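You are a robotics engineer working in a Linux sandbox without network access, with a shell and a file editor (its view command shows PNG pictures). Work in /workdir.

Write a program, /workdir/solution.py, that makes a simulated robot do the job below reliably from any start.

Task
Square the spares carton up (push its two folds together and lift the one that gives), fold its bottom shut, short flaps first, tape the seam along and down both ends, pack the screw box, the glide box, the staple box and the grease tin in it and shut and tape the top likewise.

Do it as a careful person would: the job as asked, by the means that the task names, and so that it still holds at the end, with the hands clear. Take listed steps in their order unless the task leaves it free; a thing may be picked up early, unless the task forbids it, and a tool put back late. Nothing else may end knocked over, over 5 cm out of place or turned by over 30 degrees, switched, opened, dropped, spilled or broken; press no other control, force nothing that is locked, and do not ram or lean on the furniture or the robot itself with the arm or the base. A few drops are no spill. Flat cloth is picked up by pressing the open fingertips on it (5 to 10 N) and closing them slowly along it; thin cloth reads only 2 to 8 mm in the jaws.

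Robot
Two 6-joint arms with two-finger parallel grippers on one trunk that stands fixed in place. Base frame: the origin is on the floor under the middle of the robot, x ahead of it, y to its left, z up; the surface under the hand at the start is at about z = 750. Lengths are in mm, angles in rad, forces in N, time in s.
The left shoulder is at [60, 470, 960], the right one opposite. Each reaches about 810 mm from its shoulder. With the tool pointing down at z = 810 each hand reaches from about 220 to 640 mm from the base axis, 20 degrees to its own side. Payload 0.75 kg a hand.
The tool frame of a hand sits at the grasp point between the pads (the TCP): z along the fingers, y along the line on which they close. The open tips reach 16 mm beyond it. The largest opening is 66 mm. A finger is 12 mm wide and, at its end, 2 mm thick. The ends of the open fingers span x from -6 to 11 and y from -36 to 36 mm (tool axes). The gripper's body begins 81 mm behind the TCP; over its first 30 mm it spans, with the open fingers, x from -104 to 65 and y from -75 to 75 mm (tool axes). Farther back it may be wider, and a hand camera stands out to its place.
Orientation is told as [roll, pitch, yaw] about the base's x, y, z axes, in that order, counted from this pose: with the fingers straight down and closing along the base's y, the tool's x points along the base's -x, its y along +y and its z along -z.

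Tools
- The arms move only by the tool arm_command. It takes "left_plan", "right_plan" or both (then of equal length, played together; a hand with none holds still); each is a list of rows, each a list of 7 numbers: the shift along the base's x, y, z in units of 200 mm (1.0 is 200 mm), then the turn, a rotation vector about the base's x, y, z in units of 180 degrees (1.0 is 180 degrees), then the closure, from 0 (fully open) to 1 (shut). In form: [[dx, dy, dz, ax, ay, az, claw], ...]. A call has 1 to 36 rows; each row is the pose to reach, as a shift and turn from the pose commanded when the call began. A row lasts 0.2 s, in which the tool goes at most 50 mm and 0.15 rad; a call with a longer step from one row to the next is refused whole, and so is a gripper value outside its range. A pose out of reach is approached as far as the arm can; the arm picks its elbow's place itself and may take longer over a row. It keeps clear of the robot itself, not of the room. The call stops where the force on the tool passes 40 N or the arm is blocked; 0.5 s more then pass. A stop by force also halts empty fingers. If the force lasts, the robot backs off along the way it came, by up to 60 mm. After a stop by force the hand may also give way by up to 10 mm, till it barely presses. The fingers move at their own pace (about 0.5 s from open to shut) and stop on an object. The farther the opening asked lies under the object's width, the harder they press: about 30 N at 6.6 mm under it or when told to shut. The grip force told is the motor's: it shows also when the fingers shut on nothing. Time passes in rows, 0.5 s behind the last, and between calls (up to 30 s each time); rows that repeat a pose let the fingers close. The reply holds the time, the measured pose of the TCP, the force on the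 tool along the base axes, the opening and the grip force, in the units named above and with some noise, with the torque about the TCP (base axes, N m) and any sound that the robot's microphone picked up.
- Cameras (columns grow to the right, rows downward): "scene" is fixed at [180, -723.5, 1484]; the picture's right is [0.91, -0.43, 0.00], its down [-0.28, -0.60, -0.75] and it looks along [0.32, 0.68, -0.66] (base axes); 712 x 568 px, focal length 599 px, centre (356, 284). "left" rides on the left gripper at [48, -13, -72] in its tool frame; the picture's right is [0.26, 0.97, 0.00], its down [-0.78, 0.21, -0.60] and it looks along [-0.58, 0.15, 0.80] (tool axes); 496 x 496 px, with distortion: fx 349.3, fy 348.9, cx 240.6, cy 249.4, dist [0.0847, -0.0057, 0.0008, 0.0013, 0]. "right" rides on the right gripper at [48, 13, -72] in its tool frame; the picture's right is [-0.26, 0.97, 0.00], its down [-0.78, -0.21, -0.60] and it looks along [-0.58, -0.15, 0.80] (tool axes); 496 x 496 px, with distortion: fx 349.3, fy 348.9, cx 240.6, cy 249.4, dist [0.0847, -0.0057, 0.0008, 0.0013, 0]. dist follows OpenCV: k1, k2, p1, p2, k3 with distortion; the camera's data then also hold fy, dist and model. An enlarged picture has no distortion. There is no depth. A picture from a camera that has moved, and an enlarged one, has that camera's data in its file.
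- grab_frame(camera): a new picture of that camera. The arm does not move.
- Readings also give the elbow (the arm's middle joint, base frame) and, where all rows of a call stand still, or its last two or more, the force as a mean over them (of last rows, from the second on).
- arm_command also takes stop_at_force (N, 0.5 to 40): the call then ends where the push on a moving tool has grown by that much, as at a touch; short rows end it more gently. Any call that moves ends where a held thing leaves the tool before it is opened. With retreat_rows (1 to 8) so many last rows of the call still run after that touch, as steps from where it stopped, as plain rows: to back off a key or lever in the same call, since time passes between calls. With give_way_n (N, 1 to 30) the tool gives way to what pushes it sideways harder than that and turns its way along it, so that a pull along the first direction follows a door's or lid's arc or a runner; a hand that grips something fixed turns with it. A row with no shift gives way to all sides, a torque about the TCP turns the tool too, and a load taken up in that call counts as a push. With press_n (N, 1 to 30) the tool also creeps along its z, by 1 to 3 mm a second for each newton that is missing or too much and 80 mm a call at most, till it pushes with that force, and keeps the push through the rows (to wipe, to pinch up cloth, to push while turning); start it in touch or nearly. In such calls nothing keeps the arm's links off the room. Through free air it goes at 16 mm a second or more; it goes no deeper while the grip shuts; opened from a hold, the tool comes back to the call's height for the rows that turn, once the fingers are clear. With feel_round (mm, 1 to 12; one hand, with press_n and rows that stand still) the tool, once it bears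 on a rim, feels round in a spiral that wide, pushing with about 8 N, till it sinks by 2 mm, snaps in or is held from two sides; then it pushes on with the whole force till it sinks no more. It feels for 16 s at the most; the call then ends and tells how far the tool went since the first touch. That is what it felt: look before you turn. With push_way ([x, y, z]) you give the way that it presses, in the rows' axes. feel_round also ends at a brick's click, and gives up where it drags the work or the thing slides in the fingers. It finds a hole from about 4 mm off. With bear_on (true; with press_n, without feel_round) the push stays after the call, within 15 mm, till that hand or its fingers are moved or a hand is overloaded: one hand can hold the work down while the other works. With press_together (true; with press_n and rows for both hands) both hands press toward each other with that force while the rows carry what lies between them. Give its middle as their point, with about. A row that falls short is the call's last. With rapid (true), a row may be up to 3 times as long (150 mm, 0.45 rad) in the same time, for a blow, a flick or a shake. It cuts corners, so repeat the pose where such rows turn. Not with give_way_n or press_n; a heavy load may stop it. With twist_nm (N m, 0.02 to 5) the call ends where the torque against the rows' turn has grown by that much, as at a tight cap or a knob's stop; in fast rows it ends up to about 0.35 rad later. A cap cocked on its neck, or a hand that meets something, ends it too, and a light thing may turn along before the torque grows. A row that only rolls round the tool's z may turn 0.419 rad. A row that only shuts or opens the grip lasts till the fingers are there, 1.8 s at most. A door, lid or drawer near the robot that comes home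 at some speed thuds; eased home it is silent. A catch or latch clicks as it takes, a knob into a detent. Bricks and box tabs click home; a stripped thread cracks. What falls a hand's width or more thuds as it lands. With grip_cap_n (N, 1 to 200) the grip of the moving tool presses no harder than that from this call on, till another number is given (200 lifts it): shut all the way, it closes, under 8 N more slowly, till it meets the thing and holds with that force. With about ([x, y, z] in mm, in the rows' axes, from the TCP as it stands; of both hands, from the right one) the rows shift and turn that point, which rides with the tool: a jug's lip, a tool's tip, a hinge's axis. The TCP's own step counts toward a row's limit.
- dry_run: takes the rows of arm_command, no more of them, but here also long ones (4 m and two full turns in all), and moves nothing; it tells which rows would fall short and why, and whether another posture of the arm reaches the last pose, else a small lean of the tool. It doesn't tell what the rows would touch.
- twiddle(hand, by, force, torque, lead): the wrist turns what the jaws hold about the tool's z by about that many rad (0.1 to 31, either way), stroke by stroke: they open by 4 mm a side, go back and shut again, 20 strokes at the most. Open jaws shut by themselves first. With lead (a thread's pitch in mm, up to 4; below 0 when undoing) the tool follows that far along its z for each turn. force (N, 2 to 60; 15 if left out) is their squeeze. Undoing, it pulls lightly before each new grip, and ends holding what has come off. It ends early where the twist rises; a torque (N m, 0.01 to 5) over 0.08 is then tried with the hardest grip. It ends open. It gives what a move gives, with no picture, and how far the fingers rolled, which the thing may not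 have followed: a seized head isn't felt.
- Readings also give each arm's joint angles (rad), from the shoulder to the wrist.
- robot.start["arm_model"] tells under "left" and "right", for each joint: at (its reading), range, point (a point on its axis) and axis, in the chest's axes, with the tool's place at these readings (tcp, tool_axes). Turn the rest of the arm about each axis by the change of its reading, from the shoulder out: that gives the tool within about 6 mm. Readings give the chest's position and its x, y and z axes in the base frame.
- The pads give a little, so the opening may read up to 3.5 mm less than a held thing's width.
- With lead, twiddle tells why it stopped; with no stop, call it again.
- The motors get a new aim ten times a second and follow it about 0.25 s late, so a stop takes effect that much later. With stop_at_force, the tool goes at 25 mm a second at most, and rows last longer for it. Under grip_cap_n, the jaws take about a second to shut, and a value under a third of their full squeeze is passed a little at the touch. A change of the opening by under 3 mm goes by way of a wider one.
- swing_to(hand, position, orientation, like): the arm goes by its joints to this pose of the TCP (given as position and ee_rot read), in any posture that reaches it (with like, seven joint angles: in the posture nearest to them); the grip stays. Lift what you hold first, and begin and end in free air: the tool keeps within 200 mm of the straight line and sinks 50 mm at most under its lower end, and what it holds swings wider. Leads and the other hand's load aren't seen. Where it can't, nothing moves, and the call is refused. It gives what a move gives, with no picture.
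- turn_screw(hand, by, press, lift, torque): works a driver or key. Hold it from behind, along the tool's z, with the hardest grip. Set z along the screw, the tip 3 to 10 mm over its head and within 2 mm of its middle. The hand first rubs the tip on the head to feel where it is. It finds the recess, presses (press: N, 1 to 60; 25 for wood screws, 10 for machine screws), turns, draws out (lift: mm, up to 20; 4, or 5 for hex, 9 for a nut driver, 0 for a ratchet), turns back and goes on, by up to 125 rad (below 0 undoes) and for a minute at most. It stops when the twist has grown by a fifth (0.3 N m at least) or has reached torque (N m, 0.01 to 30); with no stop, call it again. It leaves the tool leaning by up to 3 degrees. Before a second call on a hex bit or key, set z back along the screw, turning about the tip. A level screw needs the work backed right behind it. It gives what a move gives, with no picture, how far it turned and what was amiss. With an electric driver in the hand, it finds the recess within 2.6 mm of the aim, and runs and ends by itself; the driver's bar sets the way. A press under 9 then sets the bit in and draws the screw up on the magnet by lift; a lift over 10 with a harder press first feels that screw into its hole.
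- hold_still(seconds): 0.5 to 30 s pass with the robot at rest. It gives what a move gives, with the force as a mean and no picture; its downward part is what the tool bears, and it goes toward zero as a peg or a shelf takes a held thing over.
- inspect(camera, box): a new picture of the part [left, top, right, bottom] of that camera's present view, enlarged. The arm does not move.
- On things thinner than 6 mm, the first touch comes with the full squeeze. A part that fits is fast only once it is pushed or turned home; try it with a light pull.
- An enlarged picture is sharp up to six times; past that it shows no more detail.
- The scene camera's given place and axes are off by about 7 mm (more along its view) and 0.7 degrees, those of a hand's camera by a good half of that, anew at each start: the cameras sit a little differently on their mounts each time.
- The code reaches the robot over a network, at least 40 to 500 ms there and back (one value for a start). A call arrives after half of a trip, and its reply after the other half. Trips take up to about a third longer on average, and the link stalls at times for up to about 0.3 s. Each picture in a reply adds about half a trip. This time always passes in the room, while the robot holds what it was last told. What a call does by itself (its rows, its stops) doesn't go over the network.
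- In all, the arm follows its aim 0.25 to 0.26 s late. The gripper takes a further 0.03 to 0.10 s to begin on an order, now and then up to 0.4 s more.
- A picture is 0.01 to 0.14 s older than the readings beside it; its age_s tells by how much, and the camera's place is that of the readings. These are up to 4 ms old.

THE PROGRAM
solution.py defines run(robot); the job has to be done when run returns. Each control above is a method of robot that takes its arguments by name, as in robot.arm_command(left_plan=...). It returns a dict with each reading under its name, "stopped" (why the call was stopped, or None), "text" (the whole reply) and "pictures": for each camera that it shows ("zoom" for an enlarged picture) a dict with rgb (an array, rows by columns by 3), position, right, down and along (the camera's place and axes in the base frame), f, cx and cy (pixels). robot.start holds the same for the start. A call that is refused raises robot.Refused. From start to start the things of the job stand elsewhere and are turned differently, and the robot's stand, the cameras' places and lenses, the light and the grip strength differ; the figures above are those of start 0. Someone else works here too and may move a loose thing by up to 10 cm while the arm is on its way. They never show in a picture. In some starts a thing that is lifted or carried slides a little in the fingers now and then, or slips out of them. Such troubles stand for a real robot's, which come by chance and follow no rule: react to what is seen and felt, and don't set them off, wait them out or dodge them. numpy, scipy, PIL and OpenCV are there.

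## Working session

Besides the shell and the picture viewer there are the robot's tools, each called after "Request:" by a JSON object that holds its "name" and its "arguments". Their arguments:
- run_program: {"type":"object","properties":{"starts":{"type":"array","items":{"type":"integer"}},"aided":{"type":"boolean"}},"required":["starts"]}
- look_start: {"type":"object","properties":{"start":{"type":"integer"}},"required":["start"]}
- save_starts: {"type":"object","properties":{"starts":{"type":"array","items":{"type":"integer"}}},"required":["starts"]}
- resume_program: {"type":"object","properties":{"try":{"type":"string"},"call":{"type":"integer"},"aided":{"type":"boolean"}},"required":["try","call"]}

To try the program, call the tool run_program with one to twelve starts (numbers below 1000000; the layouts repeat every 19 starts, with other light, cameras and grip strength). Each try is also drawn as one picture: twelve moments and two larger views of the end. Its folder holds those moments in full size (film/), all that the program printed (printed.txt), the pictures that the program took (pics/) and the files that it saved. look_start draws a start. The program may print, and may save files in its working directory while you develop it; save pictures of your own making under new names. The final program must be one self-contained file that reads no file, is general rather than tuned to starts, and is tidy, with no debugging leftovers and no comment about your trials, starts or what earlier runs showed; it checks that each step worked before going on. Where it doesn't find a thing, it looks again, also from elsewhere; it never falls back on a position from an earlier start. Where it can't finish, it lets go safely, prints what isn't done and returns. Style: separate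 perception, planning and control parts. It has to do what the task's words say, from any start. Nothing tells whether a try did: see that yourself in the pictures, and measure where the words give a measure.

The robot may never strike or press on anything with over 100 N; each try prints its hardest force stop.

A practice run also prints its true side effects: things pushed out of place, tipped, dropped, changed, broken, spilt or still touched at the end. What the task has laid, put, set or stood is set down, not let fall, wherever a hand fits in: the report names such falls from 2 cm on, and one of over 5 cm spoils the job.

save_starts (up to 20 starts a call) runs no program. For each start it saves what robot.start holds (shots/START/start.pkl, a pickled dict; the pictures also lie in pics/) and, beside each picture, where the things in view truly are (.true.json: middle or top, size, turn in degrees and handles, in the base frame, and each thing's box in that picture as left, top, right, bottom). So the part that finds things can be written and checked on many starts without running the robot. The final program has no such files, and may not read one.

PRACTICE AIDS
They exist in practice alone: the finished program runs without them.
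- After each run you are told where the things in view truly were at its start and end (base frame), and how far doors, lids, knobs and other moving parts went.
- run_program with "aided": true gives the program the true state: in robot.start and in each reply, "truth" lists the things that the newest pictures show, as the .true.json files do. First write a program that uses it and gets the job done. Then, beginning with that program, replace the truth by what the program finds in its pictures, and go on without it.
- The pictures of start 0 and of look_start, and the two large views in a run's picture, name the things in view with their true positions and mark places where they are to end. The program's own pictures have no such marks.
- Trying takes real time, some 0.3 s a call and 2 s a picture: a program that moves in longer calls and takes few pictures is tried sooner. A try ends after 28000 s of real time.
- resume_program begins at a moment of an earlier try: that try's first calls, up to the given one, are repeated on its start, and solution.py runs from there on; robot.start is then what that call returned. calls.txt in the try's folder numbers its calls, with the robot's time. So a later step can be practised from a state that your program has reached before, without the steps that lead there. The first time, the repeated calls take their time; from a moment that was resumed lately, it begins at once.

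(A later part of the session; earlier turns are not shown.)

```bash
cd /workdir && cat src/f_plan.py src/e_ways.py
```

```text
# ======================================================================================
# Planning: hand poses for each step
# ======================================================================================

class Folds:
    """The two fingertips at the folds of the flat carton, whose frame lies under the middle of its front wall.

    The shut left hand leans away from its fold. The open right hand pushes with its far finger, and has the
    near one over the carton. Goal is where the carton is slid to before it is opened."""

    LEFT, RIGHT = -110.0, 260.0
    RIGHT_TIP = vec(3, -33, 16)

    def __init__(self, carton, free_x, things):
        self.flat = level(*carton.opened(90).pose.p[:2], TABLE, carton.pose.yaw)
        self.goal = level(free_x, self.flat.p[1], TABLE, -90)
        self.floor = {'left': 0.0, 'right': 0.0}

        def cost(choice):
            self.lean, self.swing, self.line = choice
            poses = [frame @ self.flat.inv() @ self.left(self.LEFT - 8, 2) for frame in (self.flat, self.goal)]
            return (sum(200 * max(0, 0.1 - leeway('left', pose)) + max(0, 12 - clearance(pose, things)) for pose in poses)
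                    + 0.2 * self.lean + 0.1 * self.swing - 0.03 * self.line)

        choices = [(lean, swing, line) for lean in (20, 24, 28, 32) for swing in (0, 12, 25) for line in (0, -15, -30)]
        self.lean, self.swing, self.line = min(choices, key=cost)

    @property
    def along(self):
        return self.flat.R[:, 0]

    @property
    def across(self):
        return self.flat.R[:, 1]

    @property
    def left_tip(self):
        return vec(9 if self.swing else 3, -2, 16)

    def left(self, a, z, more_lean=0):
        R = turn(Z, self.swing) @ turn(self.across, -self.lean - more_lean) @ aim(-Z, -self.along)
        return tool_with(self.left_tip, self.flat @ (a, self.line, z + self.floor['left']), R)

    def right(self, a, z, lean=22):
        R = turn(self.across, lean) @ aim(-Z, -self.along)
        return tool_with(self.RIGHT_TIP, self.flat @ (a, self.line, z + self.floor['right']), R)

    def corner(self, angle, push, press=0.0, rise=0.0):
        """The right fingertip in the upper right corner when the end walls stand at this angle, pushing left and down."""
        share = np.clip((angle - 40) / 38, 0, 1)
        pose = self.right(LENGTH / 2 + WIDTH * cos(angle), CARD + WIDTH * sin(angle) - 1.5 * share + rise, 22 - 16 * share)
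        return pushing('right', pose, -push * self.along - press * Z, self.RIGHT_TIP)

    def pinching(self, left, right, force, rise=0.0, frame=None):
        """The commands by which hands that touch the folds in these poses of the carton's frame push, and lift the right fold."""
        frame, shorter = frame or self.flat, WIDTH - math.sqrt(WIDTH ** 2 - rise ** 2)
        return (pushing('left', frame @ left, frame.R @ vec(force, 0, -force / 10), self.left_tip),
                pushing('right', frame @ (right + vec(-shorter, 0, rise)), -force * frame.R[:, 0], self.RIGHT_TIP))

    def span(self, left, right):
        """The line from the left fingertip to the right one, in the carton's axes."""
        return (right @ self.RIGHT_TIP - left @ self.left_tip) @ self.flat.R


class Clasp:
    """An open hand with its fingertips on its end wall of the carton, the wrist flipped.

    The hand stands out from the wall toward the slant: 0 is up, and below 0 toward the robot."""

    EDGE, LEAN = vec(-3, 0, 16), 32

    def __init__(self, side, slant, spot):
        self.side, self.outward, self.spot = side, vec(0, sin(slant), cos(slant)), vec(0, *spot)

    def hand(self, carton, gap=0):
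        inward = -END[self.side] * X
        R = aim(inward * cos(self.LEAN) - self.outward * sin(self.LEAN), np.cross(self.outward, inward))
        return carton @ tool_with(self.EDGE, self.spot - (LENGTH / 2 + CARD + gap) * inward, R)

    def pressing(self, carton, force):
        return pushing(self.side, self.hand(carton), -END[self.side] * force * carton.R[:, 0], self.EDGE)

    def hardship(self, carton, things):
        """Grows where the hand comes near the table, the stand, these things or the ends of its reach."""
        return sum(300 * max(0, 0.2 - leeway(self.side, pose, True)) + max(0, 18 - clearance(pose, [STAND, *things]))
                   + max(0, TABLE + 18 - (pose @ HAND_POINTS)[:, 2].min()) for pose in (self.hand(carton), self.hand(carton, 25)))


class Bench:
    """The free strip of the table, known from where the flat carton lay. Behind it stand low things, and then tall ones."""

    def __init__(self, flat):
        self.flat, depth = flat, max(flat.p[0] + 103, 465)
        self.free_x, self.work_x = depth - 146, np.clip(depth - 149, 320, 382)
        self.rolling = level(max(self.work_x, 328), -128, TABLE + 176, -91)
        self.behind = [SimpleNamespace(pose=level(depth + more + 200, 0, TABLE, 0), size=vec(400, 2000, 2 * height))
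                       for more, height in ((0, 75), (125, 350))]

    def places(self, side):
        """Where to look for things on this side."""
        return [self.flat @ vec(END[side] * off + 15, 0, -53) for off in (330, 420, 250, 130)]

    def work_place(self, z):
        """The seam points at the left shoulder: so the right arm can take the tape gun over both ends."""
        return level(self.work_x, -150, z, -50)

    def resting_places(self, z):
        """Where a roll may end."""
        return [level(self.work_x, y, z, -88) for y in (-140, -170, -200)]

    def is_work_place(self, box, slack=1.0):
        """Its room for the gun counts too: that sticks out beyond the right end, toward the tall things."""
        place = self.work_place(box.p[2])
        room_lost = max(0, (box @ (300 * X) - place @ (300 * X))[0])
        return np.all(np.abs([*(box.p - place.p)[:2], box.yaw - place.yaw, room_lost]) < slack * vec(14, 20, 6, 20))


class Carrying:
    """The way of the clasped carton to the best of some goals. With a place to roll at, its near side comes to the top."""

    def __init__(self, carton, goals, things, rolling=None):
        self.start, self.rolling = carton.pose, rolling
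        spot = (-15, 30) if carton.lying else (-25 if rolling else 0, 10)
        slants = (-55, -45, -65, -35, -75) if rolling else (-35, -45, -25, -10, 5, 20, 35)
        costs = {}
        for i, goal in enumerate(goals):
            picks = [min((2 * j + sum(Clasp(side, slant, spot).hardship(pose, things) for pose in (self.start, self.rolled(goal, 1))), slant)
                         for j, slant in enumerate(slants)) for side in SIDES]
            costs[goal, picks[0][1], picks[1][1]] = 2 * i + picks[0][0] + picks[1][0]
        self.goal, *slants = min(costs, key=costs.get)
        self.clasps = [Clasp(side, slant, spot) for side, slant in zip(SIDES, slants)]
        self.end = self.rolled(self.goal, 1)

    def hands(self, carton, gap):
        return [clasp.hand(carton, gap) for clasp in self.clasps]

    def pressing(self, carton, force):
        return [clasp.pressing(carton, force) for clasp in self.clasps]

    @staticmethod
    def holds(carton, left, right):
        """Whether the fingertips are as far apart as the end walls."""
        return abs((right @ Clasp.EDGE - left @ Clasp.EDGE) @ carton.R[:, 0] - LENGTH - 2 * CARD) < 16

    def rolled(self, pose, share):
        return Pose(pose.p, pose.R @ turn(X, -90 * share)) if self.rolling else pose

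    def over(self):
        height = self.rolling.p[2] if self.rolling else self.start.p[2] + 15
        first, last = (pose + (height - pose.p[2]) * Z for pose in (self.start, self.end))
        rolls = [self.rolled(self.rolling, share) for share in np.linspace(0, 1, 7)] if self.rolling else []
        corners = [self.start, first, *rolls, last]
        return [a.toward(b, share) for a, b in zip(corners, corners[1:])
                for share in np.linspace(0, 1, 2 + int(a.gap(b)[1] / 0.1 + a.gap(b)[0] / 60))[1:]]

    def down(self):
        return [self.over()[-1].toward(self.end, share) for share in (0.3, 0.6, 0.85, 1)]


def finger(box, side, at, lean, roll=0, tip=0, swing=0, tilt=0):
    """A fingertip over the standing carton, the hand leaning back over its own end.

    The place is given toward the hand's own end, toward its own long flap (left: far, right: near) and up from the
    walls' middle. Unrolled, the jaws close across the seam; tip picks the finger of open jaws."""
    end = END[side]
    inward = -end * turn(Z, swing) @ box.R[:, 0]
    R = aim(inward * sin(lean) - Z * cos(lean), np.cross(Z, inward)) @ turn(Z, roll) @ turn(Y, -tilt)
    return tool_with((3, tip, 16), box @ (end * at[0], -end * at[1], at[2]), R)


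def on_short_flap(box, side, a, z, lean, tip=33):
    """Jaws that close along the seam, with the inner fingertip, or the middle of both, at this place."""
    return finger(box, side, (a, -16, z), lean, 90, tip, 0, 12)


def on_end_wall(box, side, gap, force):
    """The open hand high on its end wall, at this gap from it or pushing with this force."""
    pose = finger(box, side, (LENGTH / 2 + CARD + 5 + gap, 0, 22), 31)
    return pushing(side, pose, -END[side] * force * box.R[:, 0], FINGERTIP)


def holding_short_flap(box, a, z, lean):
    """The left hand on its short flap, out of the near long flap's way."""
    return finger(box, 'left', (a, 15, z), lean, 90, 33)


def on_long_flap(box, side, angle, force=0.0):
    """The shut hand where it bends its long flap to this angle; it is swung outward, so that only its tip touches."""
    pose = finger(box, side, (-3, 77 - 57 * sin(angle), 50 + 57 * cos(angle)), 48, swing=-28)
    return pushing(side, pose, force * (box.R @ vec(0, END[side] * cos(angle), -sin(angle))), FINGERTIP)


def gun_grip(slant):
    """The right hand on the gun's handle, in the gun's frame; the fingers slant toward the nose."""
    return Pose((-200, 33, -4), turn(Y, -slant) @ turn(Z, 180) @ TOOL_DOWN)


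GUN_HOLD = gun_grip(46.5) + vec(0, -0.5, -9)  # once the gun has sagged against the hand
GUN_POINTS = block((310, 125, 58), (-141.5, 50.5, 0))


def gun_to_take(gun, calibration):
    """The gun's frame, turned about the grip as far as it takes to keep the wrist off its stop."""
    def cost(frame):
        roll = calibration.readings('right', frame @ gun_grip(8), False)[5]
        return frame.gap(gun)[1] + 10 * max(0, abs(roll) - 2.98)

    return min((gun.turned(Z, angle, gun @ gun_grip(8).p) for angle in range(-14, 15)), key=cost)


class Strip:
    """The way of the gun's roller: up the right end wall, along the seam and down the left end wall.

    A way point holds the roller's place along the seam and over the top, the gun's lean toward the right end,
    and the roller's push along the seam and upward. At each corner the roller eases off and clears the edge."""

    TOP, WALL = 48 + CARD, LENGTH / 2 + CARD + 12
    PLAY = {1: vec(-3.5, -1, 9), -1: vec(12, -6.5, -9)}  # degrees by which the gun turns between the pads, either way

    ABOVE = (20, 110, 0)
    NEAR = [(WALL + 42, 0, 23, 0, 0), (WALL + 25, -30, 23, 0, 0), (WALL + 10, -43, 23, 0, 0)]
    UP = [(WALL, -45, 23, 0, 0), (WALL, -45, 23, -6.5, 0), (WALL, -20, 23, -6.5, 1), (WALL, 2, 23, -4, 1)]
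    OVER = [UP[-1], (WALL, 28, 18, -1, 1), (108, 28, 2, -0.5, 0), (90, 18, -4, -0.5, 0)]
    FIRST_HALF = [OVER[-1], (78, 12, -9, -0.5, -9), (24, 12, -9, -0.5, -9)]
    SECOND_HALF = [FIRST_HALF[-1], (-88, 12, -9, -0.5, -9), (-100, 12, -9, -0.5, -6)]
    ROUND = [SECOND_HALF[-1], (-116, 20, -12, 0, 0), (-WALL - 14, 16, -50, 0, 0), (-WALL - 10, -12, -54, 0, 0), (-WALL, -18, -54, 6.5, 0)]
    DOWN = [ROUND[-1], (-WALL, -36, -54, 6.5, 0), (-WALL, -64, -54, 6.5, 0)]
    CUT = [DOWN[-1], (-WALL, -64, -42, 6, 0), (-WALL, -54, -32, 5, 0)]
    AWAY = [CUT[-1], (-WALL - 30, -50, -30, 0, 0)]

    def __init__(self, box, hold):
        self.box, self.hold, self.lead = box, hold, np.zeros(3)

    def gun(self, a, z, lean):
        """Aimed beyond the seam by as much as the loaded gun hangs toward the hand."""
        nose, back = vec(-sin(lean), 0, -cos(lean)), vec(cos(lean), 0, -sin(lean))
        beyond = np.interp(a, (-self.WALL, -100, 100, self.WALL), (12, 7, 7, 0))
        return self.box @ Pose((a, beyond, self.TOP + z), np.column_stack([nose, back, np.cross(nose, back)]))

    def bearing(self, a, z, lean, push=0.0, lift=0.0):
        """Where the hand is while the roller pushes. The gun is canted so that its handle stays against the hand."""
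        gun, force = self.gun(a, z, lean), self.box.R @ vec(push, 0, lift)
        gun = gun.turned(gun.R[:, 1], 1.5, gun.p)
        grip = gun @ self.hold.p
        torque = np.cross(gun.p - grip, force + 2.0 * Z) @ gun.R[:, 2] / 1000
        play = self.PLAY[1 if torque < 0 else -1]
        return gun.turned(gun.R @ play, -np.linalg.norm(play) * math.tanh(abs(torque) / 0.8), grip) @ self.hold

    def hand(self, a, z, lean, push=0.0, lift=0.0):
        pose = self.bearing(a, z, lean, push, lift) + self.box.R @ self.lead
        return pushing('right', pose, self.box.R @ vec(push, 0, lift), self.hold.inv().p)

    def steer(self, point, hand):
        """Leads the hand by what it has lagged at this way point, but for the way in which the roller presses."""
        roller = self.hold.inv().p
        lag = (self.bearing(*point) @ roller - hand @ roller) @ self.box.R
        self.lead = np.clip(self.lead + 0.7 * lag * (abs(point[3]) < 3, 1, abs(point[4]) < 3), -25, 25)

    def hands(self, way):
        way = np.array(way, float)
        return [self.hand(*point) for a, b in zip(way, way[1:])
                for point in np.linspace(a, b, 2 + int(np.linalg.norm((b - a) * (1, 1, 2.5, 4, 2)) / 8))[1:]]


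def inside_long_flap(box, side, angle, force=0.0):
    """The shut hand where it bends its long flap outward by this angle."""
    pose = finger(box, side, (-END[side] * 30 - 13, 72 + 60 * sin(angle), 48 + 60 * cos(angle)), 40)
    return pushing(side, pose, force * (box.R @ vec(0, -END[side] * cos(angle), -sin(angle))), FINGERTIP)


def item_grip(item, slant=0):
    """The hand on the item's top, in the item's frame: the jaws close across it, the hand leans back along it."""
    return Pose((0, 0, item.size[2] / 2 - 1), turn(Y, slant) @ turn(Z, 180) @ TOOL_DOWN)


def pick(item, things):
    """The item, turned to suit the left arm, and that hand's hold on it."""
    costs = {}
    for yaw in range(0, 360, 15 if item.round else 180):
        for slant in (0, 12, -12, 24, -24):
            turned, hold = item.moved(item.pose @ level(0, 0, 0, yaw)), item_grip(item, slant)
            hands = [turned.pose @ hold, turned.pose @ hold + 60 * Z, on_stand(item.name, 'left').pose @ hold]
            costs[turned, hold] = (0.3 * abs(slant) + 3 * abs(posture('left', hands[0])[5])
                                   + sum(200 * max(0, 0.25 - leeway('left', hand)) for hand in hands)
                                   + max(0, 15 - clearance(hands[0], things)) + 3 * max(0, 8 - clearance(hands[0], things, FINGER_POINTS)))
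    return min(costs, key=costs.get)


def on_table(name):
    """The item somewhere on the table, or in the tray."""
    return Item(name, 0, 0, TABLE + 3.5)


def on_stand(name, side):
    """The item on the stand between the arms, where the left hand leaves it for the right one; turned as this hand takes it."""
    return Item(name, 125, 0, STAND_TOP, -90 * END[side])


# The items make two stacks, which leave the right end free for its short flap to be bent in.
# For each: its place along the seam, the height of what it rests on, the hand's slant,
# how far to the right of its place it is brought in, and how far it goes straight down at last.
STACKS = {'screw box': (12, 6, 3, 0, 14), 'glide box': (-70, 7.5, 15, 6, 40),
          'staple box': (-64, 62.5, 15, 8, 14), 'grease tin': (5, 41, 3, 14, 14)}
CARTON_FLOOR = TABLE + 6


def in_carton(name, box):
    along, floor = STACKS[name][:2]
    return Item(name, *(box @ vec(along, 0, 0))[:2], TABLE + floor, box.yaw)


def is_inside(item, box):
    return bool(np.all(np.abs(box.inv() @ item.pose.p)[:2] < vec(LENGTH, WIDTH) / 2))


def is_at(item, goal, slack):
    miss = goal.pose.inv() @ item.turned_toward(goal.pose.yaw).pose
    return np.all(np.abs([*miss.p, miss.yaw]) < slack * vec(7, 12, 7, 10))


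def hand_for(item, box):
    """The left hand fetches from its side of the table, and the right one from everywhere else."""
    return 'left' if item.state[2] < TABLE + 30 and item.state[1] > -120 and not is_inside(item, box) else 'right'
# ======================================================================================
# Planning: ways through free air, and places to look from
# ======================================================================================

HAND_POINTS = np.array([(x, y, z) for x in (-33, 0, 38) for y in np.linspace(-75, 75, 9) for z in (-78, -103)]
                       + [(65, y, z) for y in (-25, 0, 25) for z in (-72, -95)]
                       + [(-108, y, z) for y in (-25, 25) for z in (-100, -143)]
                       + [(x, y, z) for x in (-35, 35) for y in (-35, 35) for z in (-140, -200, -240)], float)
FINGER_POINTS = np.array([(x, y, z) for x in (-6, 11) for y, z in ((-36, 16), (36, 16), (-42, -10), (42, -10))], float)
FINGERTIP = vec(3, 0, 16)
STAND_TOP = 832.0
STAND = SimpleNamespace(pose=level(-135, 0, STAND_TOP - 50, 0), size=vec(600, 1400, 100))
NOTHING = np.zeros((0, 3))
PARKED = (0.55, -0.35, 1.7)
SURVEY = [(0.8, -0.05, 2.1, -1.35, 0.55, -0.55), (1.0, -0.5, 2.35, -1.35, 0.55, -1.65), (0.75, 0.15, 1.2, -0.5, 1.45, -2.05),
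          (0.65, 0.4, 0.85, -0.05, 1.9, 0.35), (0.25, -0.2, 2.1, 1.1, 1.1, 0.25), (0.2, 0.45, 1.15, 1.2, 1.65, 1.15),
          (-0.65, -0.25, 2.2, 1.15, 1.2, 2.25), (-0.45, 0.2, 1.45, 1.1, 1.75, 0.7)]


def clearance(pose, things, points=HAND_POINTS):
    """How far the hand's body keeps from these things."""
    gaps = [np.abs(thing.pose.inv() @ (pose @ points)) - thing.size / 2 for thing in things]
    return min([(np.linalg.norm(np.maximum(d, 0), axis=1) + np.minimum(d.max(1), 0)).min() for d in gaps], default=99)


def lifted(pose, height, load):
    """The pose, raised till all of the hand and its load is above this height."""
    return pose + max(0, height - (pose @ np.r_[HAND_POINTS, FINGER_POINTS, load])[:, 2].min()) * Z


def way_over(side, start, end, flipped, height, load):
    """Straight up to this height, across with an even run of the joints, and straight down."""
    first, last = (within_reach(side, lifted(pose, height, load), 598) for pose in (start, end))
    a, b, way = posture(side, first, flipped), posture(side, last, flipped), []
    for q in np.linspace(a, b, 2 + int(np.max(np.abs(b - a) * (2, 2, 2, 1, 1, 1)) / 0.2))[1:-1]:
        for _ in range(3):
            q[:3] = posture(side, lifted(forward(side, q), height, load))[:3]
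        way.append(forward(side, q))
    return [first, *way, last, end]


def viewpoint(side, mount, target, distance, dip, around=0):
    """The upright hand whose camera sees the target over the fingertips, from its shoulder's side or so far round it."""
    heading = turn(Z, around) @ unit((target - SHOULDER[side]) * (1, 1, 0))
    sight = heading * cos(dip) - Z * sin(dip)
    R = aim(sight, np.cross(Z, heading)) @ aim(mount.R @ vec(0, -0.2, 1), Y).T
    return within_reach(side, Pose(target - distance * sight - R @ mount.p, R), 585)
```

```bash
cd /workdir && cat src/c_things.py; cat dev/spy.py; cat t.sh; cat b.sh
```

```text
# ======================================================================================
# Perception: the shapes of the things, as convex parts of one colour each
# ======================================================================================

LENGTH, WIDTH, CARD = 220.0, 150.0, 3.5
ITEMS = {'glide box': ('green', (70, 52, 55)), 'screw box': ('blue', (75, 50, 35)),
         'staple box': ('yellow', (80, 45, 28)), 'grease tin': ('red', (52, 52, 40))}


def block(size, middle=(0, 0, 0)):
    return np.array([(x, y, z) for x in (-0.5, 0.5) for y in (-0.5, 0.5) for z in (-0.5, 0.5)]) * size + middle


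def drum(radius, height, middle=(0, 0, 0)):
    return np.array([(radius * cos(a), radius * sin(a), z) for a in range(0, 360, 15) for z in (-height / 2, height / 2)]) + middle


class Shape:
    """A thing's state holds x, y, the height of what it rests on, its yaw, and what else may change about it.

    Spread tells how far each of these may be from what was guessed, and turns how it may stand if it has been moved.
    Match is the share of its outline that was seen; it counts as found from the first mark on, and surely so from the second."""

    spread, turns, marks = vec(30, 30, 1.5, 15), range(-40, 41, 10), (0.55, 0.75)
    match = doubt = 0.0

    def __init__(self, *state):
        self.state = vec(*state)

    def like(self, state):
        other = copy.copy(self)
        other.state = np.array(state, float)
        return other

    def moved(self, pose):
        return self.like([*pose.p[:2], self.state[2], pose.yaw, *self.state[4:]])

    def variants(self):
        """What else it may look like in its place."""
        return []

    @property
    def pose(self):
        return level(*self.state[:2], self.state[2] + self.size[2] / 2, self.state[3])


class Item(Shape):
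    marks = (0.42, 0.6)

    def __init__(self, name, x, y, floor, yaw=0):
        super().__init__(x, y, floor, yaw)
        self.name, self.round = name, name == 'grease tin'
        self.colour, self.size = ITEMS[name][0], vec(*ITEMS[name][1])
        self.turns = [0] if self.round else range(-90, 90, 15)

    def lowered_to(self, floor):
        return Item(self.name, *self.state[:2], floor, self.state[3])

    def turned_toward(self, yaw):
        """The same item, told by that one of its like sides which lies nearest to this yaw."""
        return Item(self.name, *self.state[:3], yaw + (0 if self.round else wrap(self.state[3] - yaw, 180)))

    def variants(self):
        """The edge of a label may have been taken for its own."""
        return [self.moved(self.pose + self.pose.R @ (way * shift)) for shift in (13 * X, 9 * Y) for way in (-1, 1)]

    def parts(self):
        return [(self.colour, self.pose @ (drum(self.size[0] / 2, self.size[2]) if self.round else block(self.size)))]


class Carton(Shape):
    """The carton, with x along its seam toward the right hand. Where it lies, its upper flaps are those near the robot.

    Its state goes on with the angle between its walls, and those by which the left, right, far and near upper flaps
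    are folded in. The lower flaps are all open or all shut."""

    name, colour = 'carton', 'card'

    def __init__(self, x, y, yaw, lying, lower_shut, corner=90, flaps=(0, 0, 0, 0)):
        super().__init__(x, y, TABLE, yaw, corner, *flaps)
        self.lying, self.lower_shut = lying, lower_shut

    @property
    def corner(self):
        return self.state[4]

    @property
    def flaps(self):
        return self.state[5:]

    @property
    def spread(self):
        flat = self.corner < 10
        return vec(30, 30, 0.3 if flat else 1, 15, 1 if flat or self.lower_shut else 6, *[0.3 if flat else 1 if flap > 80 else 8 for flap in self.flaps])

    @property
    def size(self):
        return vec(LENGTH + 2 * CARD, WIDTH + 2 * CARD, WIDTH * sin(self.corner) + 2 * CARD if self.lying else 99.5 if self.lower_shut else 250)

    @property
    def top(self):
        return max(part[:, 2].max() for _, part in self.parts())

    def with_flaps(self, *flaps):
        return self.like([*self.state[:5], *flaps])

    def variants(self):
        far, near = self.flaps[2:]
        pairs = [] if self.lying else [pair for angle in (-18, 3, 25, 47) for pair in ((angle, near), (far, angle))]
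        return [self.with_flaps(*self.flaps[:2], *pair) for pair in pairs]

    def opened(self, corner):
        """The lying carton with its walls at this angle, and the lowest one where it is."""
        middle = self.pose @ vec(WIDTH / 2 * (cos(corner) - cos(self.corner)), 0, 0)
        return Carton(*middle[:2], self.state[3], True, False, corner)

    def rolled(self):
        """The carton after its near side has been rolled to the top."""
        if self.lying:
            return Carton(*self.state[[0, 1, 3]], False, self.lower_shut, self.corner)
        return Carton(*self.state[[0, 1, 3]], True, self.flaps.min() > 70)

    def parts(self):
        pose, side = self.pose @ Pose(R=turn(X, 90 * self.lying)), vec(cos(self.corner), sin(self.corner), 0)
        walls = [(-LENGTH / 2 * X, side), (LENGTH / 2 * X, -side), (WIDTH / 2 * side, X), (-WIDTH / 2 * side, -X)]
        parts = []
        for (middle, along), flap, (width, hinge, length) in zip(walls, self.flaps, [(WIDTH, 44.5, 75)] * 2 + [(LENGTH, 48, 77)] * 2):
            wall = pose @ level(*middle, bearing(along)) @ Pose((0, CARD / 2, 0))
            parts.append(wall @ block((width, CARD, 2 * hinge)))
            for up, angle in ((1, flap), (-1, 90 * self.lower_shut)):
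                parts.append(wall @ Pose((0, 0, up * hinge), turn(X, up * angle)) @ block((width - 3, CARD, length), (0, 0, up * length / 2)))
        return [('card', part) for part in parts]


class Gun(Shape):
    """The tape gun on its side; its place is that of its roll. Its own frame lies in the roller, with x toward the nose.

    Its state goes on with the angle by which it lies canted."""

    name, colour, spread = 'tape gun', 'orange', vec(30, 30, 1.5, 15, 3)
    turns = range(-80, 81, 10)
    ROLL = vec(-105.5, 60, 0)
    PARTS = [('orange', drum(54.6, 49, ROLL)), ('red', block((132, 21.3, 30), (-230.5, 33, -0.5)))]
    size = vec(110, 110, 58)

    @property
    def frame(self):
        return self.pose @ Pose(-self.ROLL)

    def parts(self):
        frame = self.frame.turned(self.frame.R[:, 0], self.state[4], self.pose.p)
        return [(colour, frame @ part) for colour, part in self.PARTS]


class HeldGun(Shape):
    """The gun in a hand; its state is the shift and the turn (in degrees) by which it differs from the hold it should have."""

    spread, marks = vec(6, 1.5, 4, 3, 4, 2), (0.35, 0.6)

    def __init__(self, hand, hold):
        super().__init__(*np.zeros(6))
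        self.hand, self.usual = hand, hold

    @property
    def hold(self):
        return Pose(self.usual.p + self.state[:3], spin(np.radians(self.state[3:])) @ self.usual.R)

    @property
    def frame(self):
        return self.hand @ self.hold.inv()

    def parts(self):
        return [(colour, self.frame @ part) for colour, part in Gun.PARTS]


# ======================================================================================
# Perception: fitting a shape's outline to the pictures
# ======================================================================================

class Outline:
    """Points on a shape's outline where a picture can show it, with the outward direction there."""

    def __init__(self, parts, picture, spacing=6.0):
        self.picture = picture
        covered, first, rows = np.zeros(picture.clear.shape, np.float32), 0, [np.zeros((0, 6))]
        for number, (_, corners) in enumerate(parts):
            pixels = picture.project(corners)
            if np.abs(pixels).max() < 3e3:
                fill(covered, pixels)
                ring = cv2.convexHull(pixels.astype(np.float32), returnPoints=False)[:, 0]
                lengths = np.linalg.norm(pixels[np.roll(ring, -1)] - pixels[ring], axis=1)
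                run = np.arange(spacing / 2, lengths.sum(), spacing)
                edge = np.searchsorted(np.cumsum(lengths), run)
                a, b, share = ring[edge], np.roll(ring, -1)[edge], 1 - (np.cumsum(lengths)[edge] - run) / lengths[edge]
                depths = (corners - picture.eye.p) @ picture.eye.R[:, 2]
                share = share * depths[a] / (share * depths[a] + (1 - share) * depths[b])
                rows.append(np.c_[a + first, b + first, share, unit(pixels[b] - pixels[a])[:, ::-1] * (1, -1), np.full(len(a), number)])
            first += len(corners)
        self.rows = np.concatenate(rows)
        pixels = picture.project(self.points(parts))
        self.rows = self.rows[(sample(covered, pixels + 2.5 * self.outward) < 0.3) & (sample(picture.clear, pixels) > 0.5)]
        self.colours = np.array([colour for colour, _ in parts])[self.rows[:, 5].astype(int)]

    @property
    def outward(self):
        return self.rows[:, 3:5]

    def points(self, parts):
        corners = np.concatenate([part for _, part in parts])
        a, b = corners[self.rows[:, 0].astype(int)], corners[self.rows[:, 1].astype(int)]
        return a + (b - a) * self.rows[:, 2:3]

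    def across(self, parts):
        """Where the points lie along their outward directions."""
        return np.sum(self.picture.project(self.points(parts), nearest=10) * self.outward, 1)

    def paint(self, pixels, kind=0):
        values = np.zeros(pixels.shape[:-1], np.float32)
        for colour in set(self.colours):
            values[self.colours == colour] = sample(self.picture.paint(colour)[kind], pixels[self.colours == colour])
        return values

    def edges(self, parts, reach):
        """How far outside each point its colour ends, in pixels, and how plainly."""
        steps, rows = np.arange(-reach - 4, reach + 5), np.arange(len(self.rows))
        pixels = self.picture.project(self.points(parts))[:, None] + steps[:, None] * self.outward[:, None]
        sure, amount, clear = self.paint(pixels), self.paint(pixels, 1), sample(self.picture.clear, pixels)
        drop = (np.maximum(sure[:, 1:-7], sure[:, 2:-6]) + sure[:, 3:-5]) / 2 - (sure[:, 6:-2] + sure[:, 7:-1] + sure[:, 8:]) / 3
        drop *= clear[:, 7:-1] * clear[:, 2:-6]
        best = np.argmax(drop - 0.3 * np.abs(steps[4:-4]) / reach, axis=1)
        near = best[:, None] + np.arange(1, 7)
        fall = np.maximum(amount[rows[:, None], near] - amount[rows[:, None], near + 1], 0) ** 2 + 1e-6
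        return np.sum(fall * (steps[near] + 0.5), 1) / fall.sum(1), np.clip(2 * drop[rows, best] - 0.4, 0, 1)


def refine(guess, pictures, reaches=(14, 10, 6, 4, 3, 3)):
    """The shape whose outline lies on the edges in the pictures."""
    shape, spread = guess, guess.spread
    unity = np.eye(len(spread))
    for reach in reaches:
        parts = shape.parts()
        outlines = [outline for outline in (Outline(parts, picture) for picture in pictures) if len(outline.rows) > 3]
        if not outlines:
            return guess
        gaps, plain = np.concatenate([outline.edges(parts, reach) for outline in outlines], axis=1)
        places = [np.concatenate([outline.across(moved) for outline in outlines])
                  for moved in [parts] + [shape.like(shape.state + 0.01 * spread * e).parts() for e in unity]]
        slope = (np.column_stack(places[1:]) - places[0][:, None]) / 0.01
        step, sureness = robust_step(slope, gaps, plain, 0.7 * reach, unity, (shape.state - guess.state) / spread)
        shape = shape.like(shape.state + step * spread)
    shape.match = np.sum(plain * (np.abs(gaps - slope @ step) < 2.2)) / (len(plain) + 3)
    shape.doubt = np.linalg.norm((np.sqrt(np.diag(np.linalg.inv(sureness))) * spread)[:2])
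    return shape


def search(guess, pictures, turns, reach=36):
    """The shape, shifted and turned, that has most of its colour inside its outline and least outside."""
    shifts = np.array([(x, y, 0) for x in range(-reach, reach + 1, 6) for y in range(-reach, reach + 1, 6)])
    best = (-np.inf, guess)
    for yaw in turns:
        shape = guess.like(guess.state + yaw * np.eye(len(guess.state))[3])
        parts, total, count = shape.parts(), 0, 10
        for outline in (Outline(parts, picture, 12.0) for picture in pictures):
            pixels = outline.picture.project(outline.points(parts)[:, None] + shifts)
            inner, outer = (outline.paint(pixels + k * outline.outward[:, None]) for k in (-3.0, 5.0))
            clear = sample(outline.picture.clear, pixels)
            total, count = total + np.sum(clear * (inner - outer), 0), count + clear.sum(0)
        score = total / count - 2e-4 * np.linalg.norm(shifts, axis=1)
        if score.max() > best[0]:
            best = (score.max(), shape.moved(shape.pose + shifts[score.argmax()]))
    return best[1]


def best_of(shapes, margin=0.0):
    found = [shape for shape in shapes if shape.match > shape.marks[0] + margin and shape.doubt < 4]
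    return max(found, key=lambda shape: shape.match, default=None)


def recognise(guesses, pictures):
    """The guess that the pictures bear out best: near its place, or else as far off as it may have been moved, or changed."""
    fits = [refine(search(guess, pictures, (0,) if len(guess.turns) == 1 else (0, -6, 6)), pictures) for guess in guesses]
    if max(fit.match for fit in fits) < guesses[0].marks[1]:
        fits += [refine(search(guess, pictures, guess.turns, 120), pictures) for guess in guesses]
    for _ in range(2):
        best = max(fits, key=lambda fit: fit.match)
        fits += [fit for fit in (refine(variant, pictures) for variant in best.variants()) if fit.match > best.match + 0.07]
    return best_of(fits)


def discover(shape, pictures):
    """The shape at the best of the places, within reach, round which the pictures show most of its colour."""
    grid = np.stack([*np.meshgrid(np.arange(180, 640, 5.0), np.arange(-750, 650, 5.0)), np.full((280, 92), shape.pose.p[2] + shape.size[2] / 2)], -1)
    total, seen = np.zeros(grid.shape[:2], np.float32), 0.3
    for picture in pictures:
        pixels = picture.project(grid)
        total, seen = total + sample(picture.paint(shape.colour)[0] * picture.clear, pixels), seen + sample(picture.clear, pixels)
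    share = cv2.GaussianBlur(total / seen, (0, 0), shape.size[0] / 15)
    peaks = (share == cv2.dilate(share, np.ones((9, 9), np.uint8))) & (share > 0.08)
    places = grid[peaks][np.argsort(-share[peaks])][:10]
    return best_of([refine(search(shape.moved(level(*place, shape.state[3])), pictures, shape.turns), pictures) for place in places], 0.09)


def short_flap_angle(carton, side, pictures):
    """The angle at which the pictures show the free edge of this short flap most plainly."""
    angles, plain = np.arange(-10, 125, 2), 0
    edges = [[(END[side] * (LENGTH / 2 - 75 * sin(angle)), w, 46 + 75 * cos(angle)) for w in range(-60, 71, 5)] for angle in angles]
    for picture in pictures:
        grey = cv2.GaussianBlur(np.log(picture.rgb.mean(2, dtype=np.float32) + 10), (0, 0), 2)
        slope = np.hypot(*np.gradient(grey)) * picture.clear
        plain = plain + np.sqrt(sample(slope, picture.project(carton.pose @ edges))).mean(1) / len(pictures)
    return angles[plain.argmax()] if plain.max() > 0.14 else 0


def tape_cover(carton, pictures):
    """How much of the seam, on both its sides, and of the upper part of each end wall is less blue than the card beside it."""
    faces = [(Z, [(a, 0, 51.5) for a in range(-100, 101, 10)])]
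    faces += [(end * X, [(end * (LENGTH / 2 + CARD), 0, z) for z in range(12, 41, 4)]) for end in (-1, 1)]
    cover = np.zeros(len(faces))
    for picture in pictures:
        rgb = cv2.GaussianBlur(picture.rgb.astype(np.float32), (0, 0), 1)
        blueness = np.where(picture.clear > 0, rgb[:, :, 2] / (rgb[:, :, 0] + 1), 0)
        for i, (outward, line) in enumerate(faces):
            if unit(carton.pose.inv() @ picture.eye.p - np.mean(line, 0)) @ outward > 0.12:
                tape, card = (sample(blueness, picture.project(carton.pose @ (line + w * np.array([[Y], [-Y]])))) for w in (7, 52))
                cover[i] = max(cover[i], np.mean((0 < tape) & (tape < 0.87 * card.mean(0))))
    return cover


import traceback, time as _time
def _st(s):
    return '%s [%s] m=%.2f d=%.1f' % (s.name, r0(s.state), s.match, s.doubt) + (' %s%s' % ('L' if s.lying else 'S', 'c' if s.lower_shut else 'o') if isinstance(s, Carton) else '')
def _true(s):
    T = {t['name'].replace('spares carton ', ''): t for t in Ear.last.get('truth', [])} if hasattr(Ear, 'last') else {}
    T = {**TRUTH, **T}
    try:
        if isinstance(s, Carton):
            l, r = (vec(*T[n]['centre']) for n in ('left wall', 'right wall'))
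            return ' | true %s yaw %.0f' % (r0((l + r) / 2), bearing(r - l)) + ' ' + ' '.join('%s%.0f' % (''.join(w[0] for w in n.split()), t['now']) for n, t in T.items() if 'now' in t and abs(t['now']) > 2.5 and ('flap' in n or n == 'left wall'))
        if isinstance(s, Item):
            t = T[s.name]; return ' | true %s yaw %.0f' % (r0(t['centre']), t['yaw'] + 90 * (t['size'][1] > t['size'][0]))
        if isinstance(s, Gun):
            g = T['red tape gun']; return ' | true %s yaw %.1f' % (r0((level(*g['centre'], g['yaw']) @ Pose((141.5, -50.5, 0)) @ Gun.ROLL)), g['yaw'])
    except KeyError: pass
    return ''
def _wrap(owner, name, after=None, before=None):
    get, put = ((lambda: owner[name]), (lambda f: owner.__setitem__(name, f))) if isinstance(owner, dict) else ((lambda: getattr(owner, name)), (lambda f: setattr(owner, name, f)))
    f = get()
    def g(*a, **k):
        if before: before(*a, **k)
        out = f(*a, **k)
        if after: after(out, *a, **k)
        return out
    put(g)
G = globals()
def _now(): return 't=%.0f c=%d' % (Ear.A.last['t'], Ear.calls)
SNAP = True
def _snap(tag):
    if SNAP: last = Ear.last; scene(tag); Ear.last = last
_wrap(G, 'recognise', lambda out, g, p: log('    see', _st(out) + _true(out) if out else 'NOTHING ' + _st(g[0]), _now()))
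_wrap(G, 'discover', lambda out, g, p: log('    disc', _st(out) + _true(out) if out else 'NOTHING ' + g.name))
_wrap(Eyes, 'confirm', lambda out, *a: log('    conf', _st(out) + _true(out), _now()))
_wrap(Eyes, 'hold_on_gun', lambda out, *a: log('    hold', r1(out.p), r1(np.degrees(rotvec((out @ GUN_HOLD.inv()).R))), _now()))
_wrap(Eyes, 'survey', lambda out, e, *a: log('    survey doubt %.1f' % e.arms.calibration.doubt, _now()))
_wrap(G, 'tape_cover', lambda out, *a: log('    cover', np.round(out, 2).tolist()))
for _n in ('lift_fold', 'overbend', 'carry', 'slide', 'splay_long_flaps', 'fold_short_flaps', 'fold_long_flaps', 'take_gun', 'lay_strip', 'put_gun', 'set_down'):
    _wrap(G, _n, lambda out, *a, _n=_n, **k: (log('   ', _n, 'done', '' if out is None else r1(out), r1(list(a[1].floor.values())) if _n == 'lift_fold' else '', _now()), _snap(_n)))
def _attempt(self, name, work, is_done, _f=Job.attempt):
    def work2(count):
        log('==', name, count, _now())
        try: work(count)
        except self.troubles as e:
            log('   TROUBLE', repr(e)[:150], _now(), '@', ' < '.join('%s:%d' % (f.name, f.lineno) for f in traceback.extract_tb(e.__traceback__)[::-1] if f.name not in ('g', 'work2', '_take_reply', 'call'))[:150]); note(self.arms, '    '); _snap('trouble'); raise
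    return _f(self, name, work2, is_done)
Job.attempt = _attempt
def run(robot):
    job = Job(Ear(robot)); Ear.A = job.arms; Ear.job = job
    try:
        if 'main' not in G and 'STEPS' in G: steps = job.steps()[:STEPS]; job.steps = lambda: list(steps)
        main(job) if 'main' in G else job.run()
    except Exception:
        log(traceback.format_exc()[-1500:])
    log('END', _now())
_wrap(G, 'short_flap_angle', lambda out, c, side, p: log('    short', side, out))
WATCH = {}
import sys as _sys
def _watch(out, arms, *a, **k):
    f = _sys._getframe(); names = []
    while f: names.append(f.f_code.co_name); f = f.f_back
    hit = next((n for n in names if n in WATCH and n != 'parts'), None)
    if hit and 'travel' not in names:
        K = Ear.job.carton.pose; s = '      %s' % _now()
        for h in SIDES:
            s += ' | %s e=%s F=%s o=%.0f' % (r0(K.inv() @ (arms.pose(h) @ vec(3, 0, 16))), r0((arms.pose(h).p - arms.command(h).p) @ K.R), r0(force(arms, h) @ K.R), arms.opening(h))
        if WATCH[hit]:
            _snap('w_' + hit); s += ' || ' + ' '.join('%s%.0f(%s)' % (''.join(w[0] for w in n.split()), t.get('now', 0), r0(K.inv() @ vec(*t['centre']))) for n, t in TRUTH.items() if n in WATCH.get('parts', ()))
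        log(s)
_wrap(Arms, 'move', _watch)
def _pack(o):
    if isinstance(o, (Shape, Pose, Bench, SimpleNamespace, Calibration)): return ('@', type(o).__name__, _pack(vars(o)))
    if isinstance(o, dict): return {k: _pack(v) for k, v in o.items()}
    if isinstance(o, (list, tuple)): return type(o)(_pack(v) for v in o)
    return o
def _unpack(o):
    if isinstance(o, tuple) and len(o) == 3 and isinstance(o[0], str) and o[0] == '@':
        x = G[o[1]].__new__(G[o[1]]); vars(x).update(_unpack(o[2])); return x
    if isinstance(o, dict): return {k: _unpack(v) for k, v in o.items()}
    if isinstance(o, (list, tuple)): return type(o)(_unpack(v) for v in o)
    return o
def _save(job, name, *a):
    st = {'step': name, 'job': _pack({k: v for k, v in vars(job).items() if k not in ('arms', 'eyes', 'troubles', 'steps')}),
          'arms': _pack({k: v for k, v in vars(job.arms).items() if k != 'robot' and k != 'last'}), 'last': {k: v for k, v in job.arms.last.items() if k not in ('pictures', 'truth')}, 'truth': dict(TRUTH)}
    pickle.dump(st, open('state_%d.pkl' % Ear.calls, 'wb'))
_wrap(Job, 'attempt', before=_save)
def resume(job, blob, call):
    import base64, zlib
    st = pickle.loads(zlib.decompress(base64.b85decode(blob))); Ear.calls = call
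    vars(job).update(_unpack(st['job'])); vars(job.arms).update(_unpack(st['arms'])); job.arms.last = st['last']; TRUTH.update(st['truth'])
    steps = job.steps(); steps = steps[[s[0] for s in steps].index(st['step']):]
    steps = steps[:G.get('STEPS', 99)]; job.steps = lambda: list(steps)
    job.arms.astray = set(getattr(job.arms, 'astray', ()))
    job.run()
Job.TRIES = 3
def true_gun(G0):
    from scipy.optimize import least_squares
    g = TRUTH['red tape gun']
    def make(x): return Pose(G0.p + x[:3], spin(x[3:] / 100) @ G0.R)
    def res(x):
        T = make(x); yaw = math.radians(g['yaw'])
        return np.r_[T @ vec(-141.5, 50.5, 0) - g['centre'], T @ vec(-234.5, 33, 0) - g['handles'][0], math.degrees(math.acos(T.R[2, 2])) - g['tilt'],
                     57 * (T.R[1, 0] * math.cos(yaw) - T.R[0, 0] * math.sin(yaw)), x[3:] * .03]
    return make(least_squares(res, np.zeros(6)).x)
def _tlog(out, S, point, hand):
    if not G.get('TLOG'): return
    if TLOG > 1: Ear.E.grab_frame(camera='left'); Ear.E.grab_frame(camera='right')
    _snap('tape'); l, r = (vec(*TRUTH[n]['centre']) for n in ('left wall', 'right wall')); K = level(*(l + r) / 2, bearing(r - l))
    B = hand @ S.hold.inv(); T = K.inv() @ true_gun(B); top = vec(0, 0, 51.5); z = T.R[:, 2]; want = S.bearing(*point) @ S.hold.inv()
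    pickle.dump((Ear.calls, point, _pack(S.box), _pack(S.hold), _pack(K), _pack(T), _pack(hand)), open('tlog.pkl', 'ab'))
    log('     want', r0(S.box.inv() @ want.p - top), 'read', r0(S.box.inv() @ B.p - top), 'TRUE', r0(T.p - top), 'lean %.0f y%.0f t%.0f' % (math.degrees(math.atan2(-T.R[0, 0], -T.R[2, 0])), math.degrees(math.asin(z[0])), math.degrees(math.asin(z[2]))),
        'slip', r0(np.degrees(rotvec(B.R.T @ K.R @ T.R))), 'box', r0(S.box.inv() @ K.p), '%.1f' % (K.yaw - S.box.yaw), 'L', r0(force(Ear.A, 'left') @ K.R))
_wrap(Strip, 'steer', _tlog)
#!/bin/bash
cd /workdir; ./s.sh $1 | sed 's/\[[-0-9]*,[-0-9]*,7[45][0-9],/[/g' | python3 -c "
import sys,re
for l in sys.stdin:
    l=l.rstrip()
    if re.search('===|TROUBLE|NOTHING|#|~|Error|UTC',l): print(l[:300])
    elif 'pack gl' in l: print('   ',re.sub(r'pack \S+ c\d+','|',l[l.index('pack gl'):]))
    elif 'cover' in l: print('   ',re.search(r'hold \[.*?\] \[.*?\]',l)[0] if 'hold' in l else '',l[l.index('cover'):][:30])
"
#!/bin/bash
cd /workdir; cat src/*.py dev/dbg.py "$@" > solution.py; python3 -m py_compile solution.py
```

```bash
cd /workdir && for s in 94 95 96; do echo "=== $s"; ls runs/090_start$s | tr '\n' ' ' | cut -c1-600; echo; done; sed -n '/tape the bottom/,$p' runs/090_start95/log.txt | cut -c1-220 | head -60
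```

```text
=== 94
calls.txt film film.png log.txt pics printed.txt rec.pkl solution.py start.pkl state_0.pkl state_141.pkl state_203.pkl state_249.pkl state_269.pkl state_288.pkl state_299.pkl state_308.pkl state_33.pkl state_61.pkl state_80.pkl state_99.pkl v01_lift_fold.jpg v02_overbend.jpg v03_carry.jpg v04_carry.jpg v05_fold_short_flaps.jpg v06_fold_long_flaps.jpg v07_take_gun.jpg v08_lay_strip.jpg v09_put_gun.jpg v10_take_gun.jpg v11_put_gun.jpg v12_trouble.jpg v13_carry.jpg v14_carry.jpg v15_slide.jpg v16_splay_long_flaps.jpg v17_trouble.jpg v18_trouble.jpg v19_trouble.jpg 

=== 95
calls.txt film film.png log.txt pics printed.txt rec.pkl solution.py start.pkl state_0.pkl state_136.pkl state_199.pkl state_33.pkl state_60.pkl state_79.pkl state_98.pkl v01_lift_fold.jpg v02_overbend.jpg v03_carry.jpg v04_carry.jpg v05_fold_short_flaps.jpg v06_fold_long_flaps.jpg v07_take_gun.jpg v08_lay_strip.jpg v09_put_gun.jpg 

=== 96
calls.txt film film.png log.txt pics printed.txt rec.pkl solution.py start.pkl state_0.pkl state_107.pkl state_126.pkl state_168.pkl state_230.pkl state_33.pkl state_88.pkl v01_trouble.jpg v02_lift_fold.jpg v03_overbend.jpg v04_carry.jpg v05_carry.jpg v06_fold_short_flaps.jpg v07_fold_long_flaps.jpg v08_take_gun.jpg v09_lay_strip.jpg v10_put_gun.jpg v11_take_gun.jpg v12_put_gun.jpg 

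== tape the bottom 0 t=272 c=136
    see tape gun [499,-571,750,0,-2] m=0.84 d=0.9 | true 496,-570,779 yaw 0.0 t=280 c=138
    conf tape gun [499,-571,750,0,0] m=0.80 d=0.3 | true 496,-570,779 yaw 0.0 t=289 c=141
    take_gun done   t=302 c=147
    hold [-204.0, 36.0, -8.5] [3.4, -3.9, -0.1] t=320 c=154
    see carton [380,-157,748,-53,89,88,88,45,46] m=0.90 d=0.5 So | true 379,-159,874 yaw -53 lbf88 fbf47 lw89 bbf48 rbf88 t=322 c=156
      ~ 338.3 heard: rip
      ~ 340.5 heard: rip
      ~ 345.8 heard: rip
      ~ 347.8 heard: rip
      ~ 357.2 heard: rip, rip, rip
      ~ 359.6 heard: rip
      ~ 371.4 heard: rip
      ~ 374.2 heard: rip
      ~ 375.7 heard: snap
    lay_strip done   t=379 c=182
   (test: gun turned)
    put_gun done   t=404 c=194
    see carton [380,-157,748,-53,88,90,90,90,90] m=0.85 d=0.4 So | true 379,-158,874 yaw -52 lbf90 fbf90 lw89 bbf90 rbf90 t=413 c=199
    cover [1.0, 1.0, 1.0]
    see tape gun [492,-545,749,81,-1] m=0.56 d=0.9 | true 489,-546,779 yaw 35.0 t=421 c=201
    see NOTHING tape gun [499,-571,750,0,-2] m=0.84 d=0.9 t=424 c=203
    see NOTHING tape gun [499,-571,750,0,-2] m=0.84 d=0.9 t=427 c=205
    see carton [380,-157,748,-53,89,90,90,89,90] m=0.86 d=0.4 So | true 379,-158,874 yaw -52 lbf90 fbf90 lw89 bbf90 rbf90 t=443 c=211
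    cover [1.0, 1.0, 1.0]
    see tape gun [491,-545,749,82,-1] m=0.56 d=0.9 | true 489,-546,779 yaw 35.0 t=451 c=213
    see NOTHING tape gun [499,-571,750,0,-2] m=0.84 d=0.9 t=453 c=215
    see NOTHING tape gun [499,-571,750,0,-2] m=0.84 d=0.9 t=457 c=217
    see carton [380,-157,748,-53,89,90,90,89,90] m=0.87 d=0.4 So | true 379,-158,874 yaw -52 lbf90 fbf90 lw89 bbf90 rbf90 t=473 c=223
    cover [1.0, 1.0, 1.0]
    see tape gun [491,-545,749,81,-1] m=0.56 d=0.9 | true 489,-546,779 yaw 35.0 t=481 c=225
    see NOTHING tape gun [499,-571,750,0,-2] m=0.84 d=0.9 t=483 c=227
    see NOTHING tape gun [499,-571,750,0,-2] m=0.84 d=0.9 t=487 c=229
    see carton [380,-157,748,-53,88,90,90,89,89] m=0.86 d=0.4 So | true 379,-158,874 yaw -52 lbf90 fbf90 lw89 bbf90 rbf90 t=503 c=235
    cover [1.0, 1.0, 1.0]
    see tape gun [491,-545,749,80,-1] m=0.56 d=0.9 | true 489,-546,779 yaw 35.0 t=511 c=237
    see NOTHING tape gun [499,-571,750,0,-2] m=0.84 d=0.9 t=513 c=239
    see NOTHING tape gun [499,-571,750,0,-2] m=0.84 d=0.9 t=516 c=241
END t=532 c=247
```

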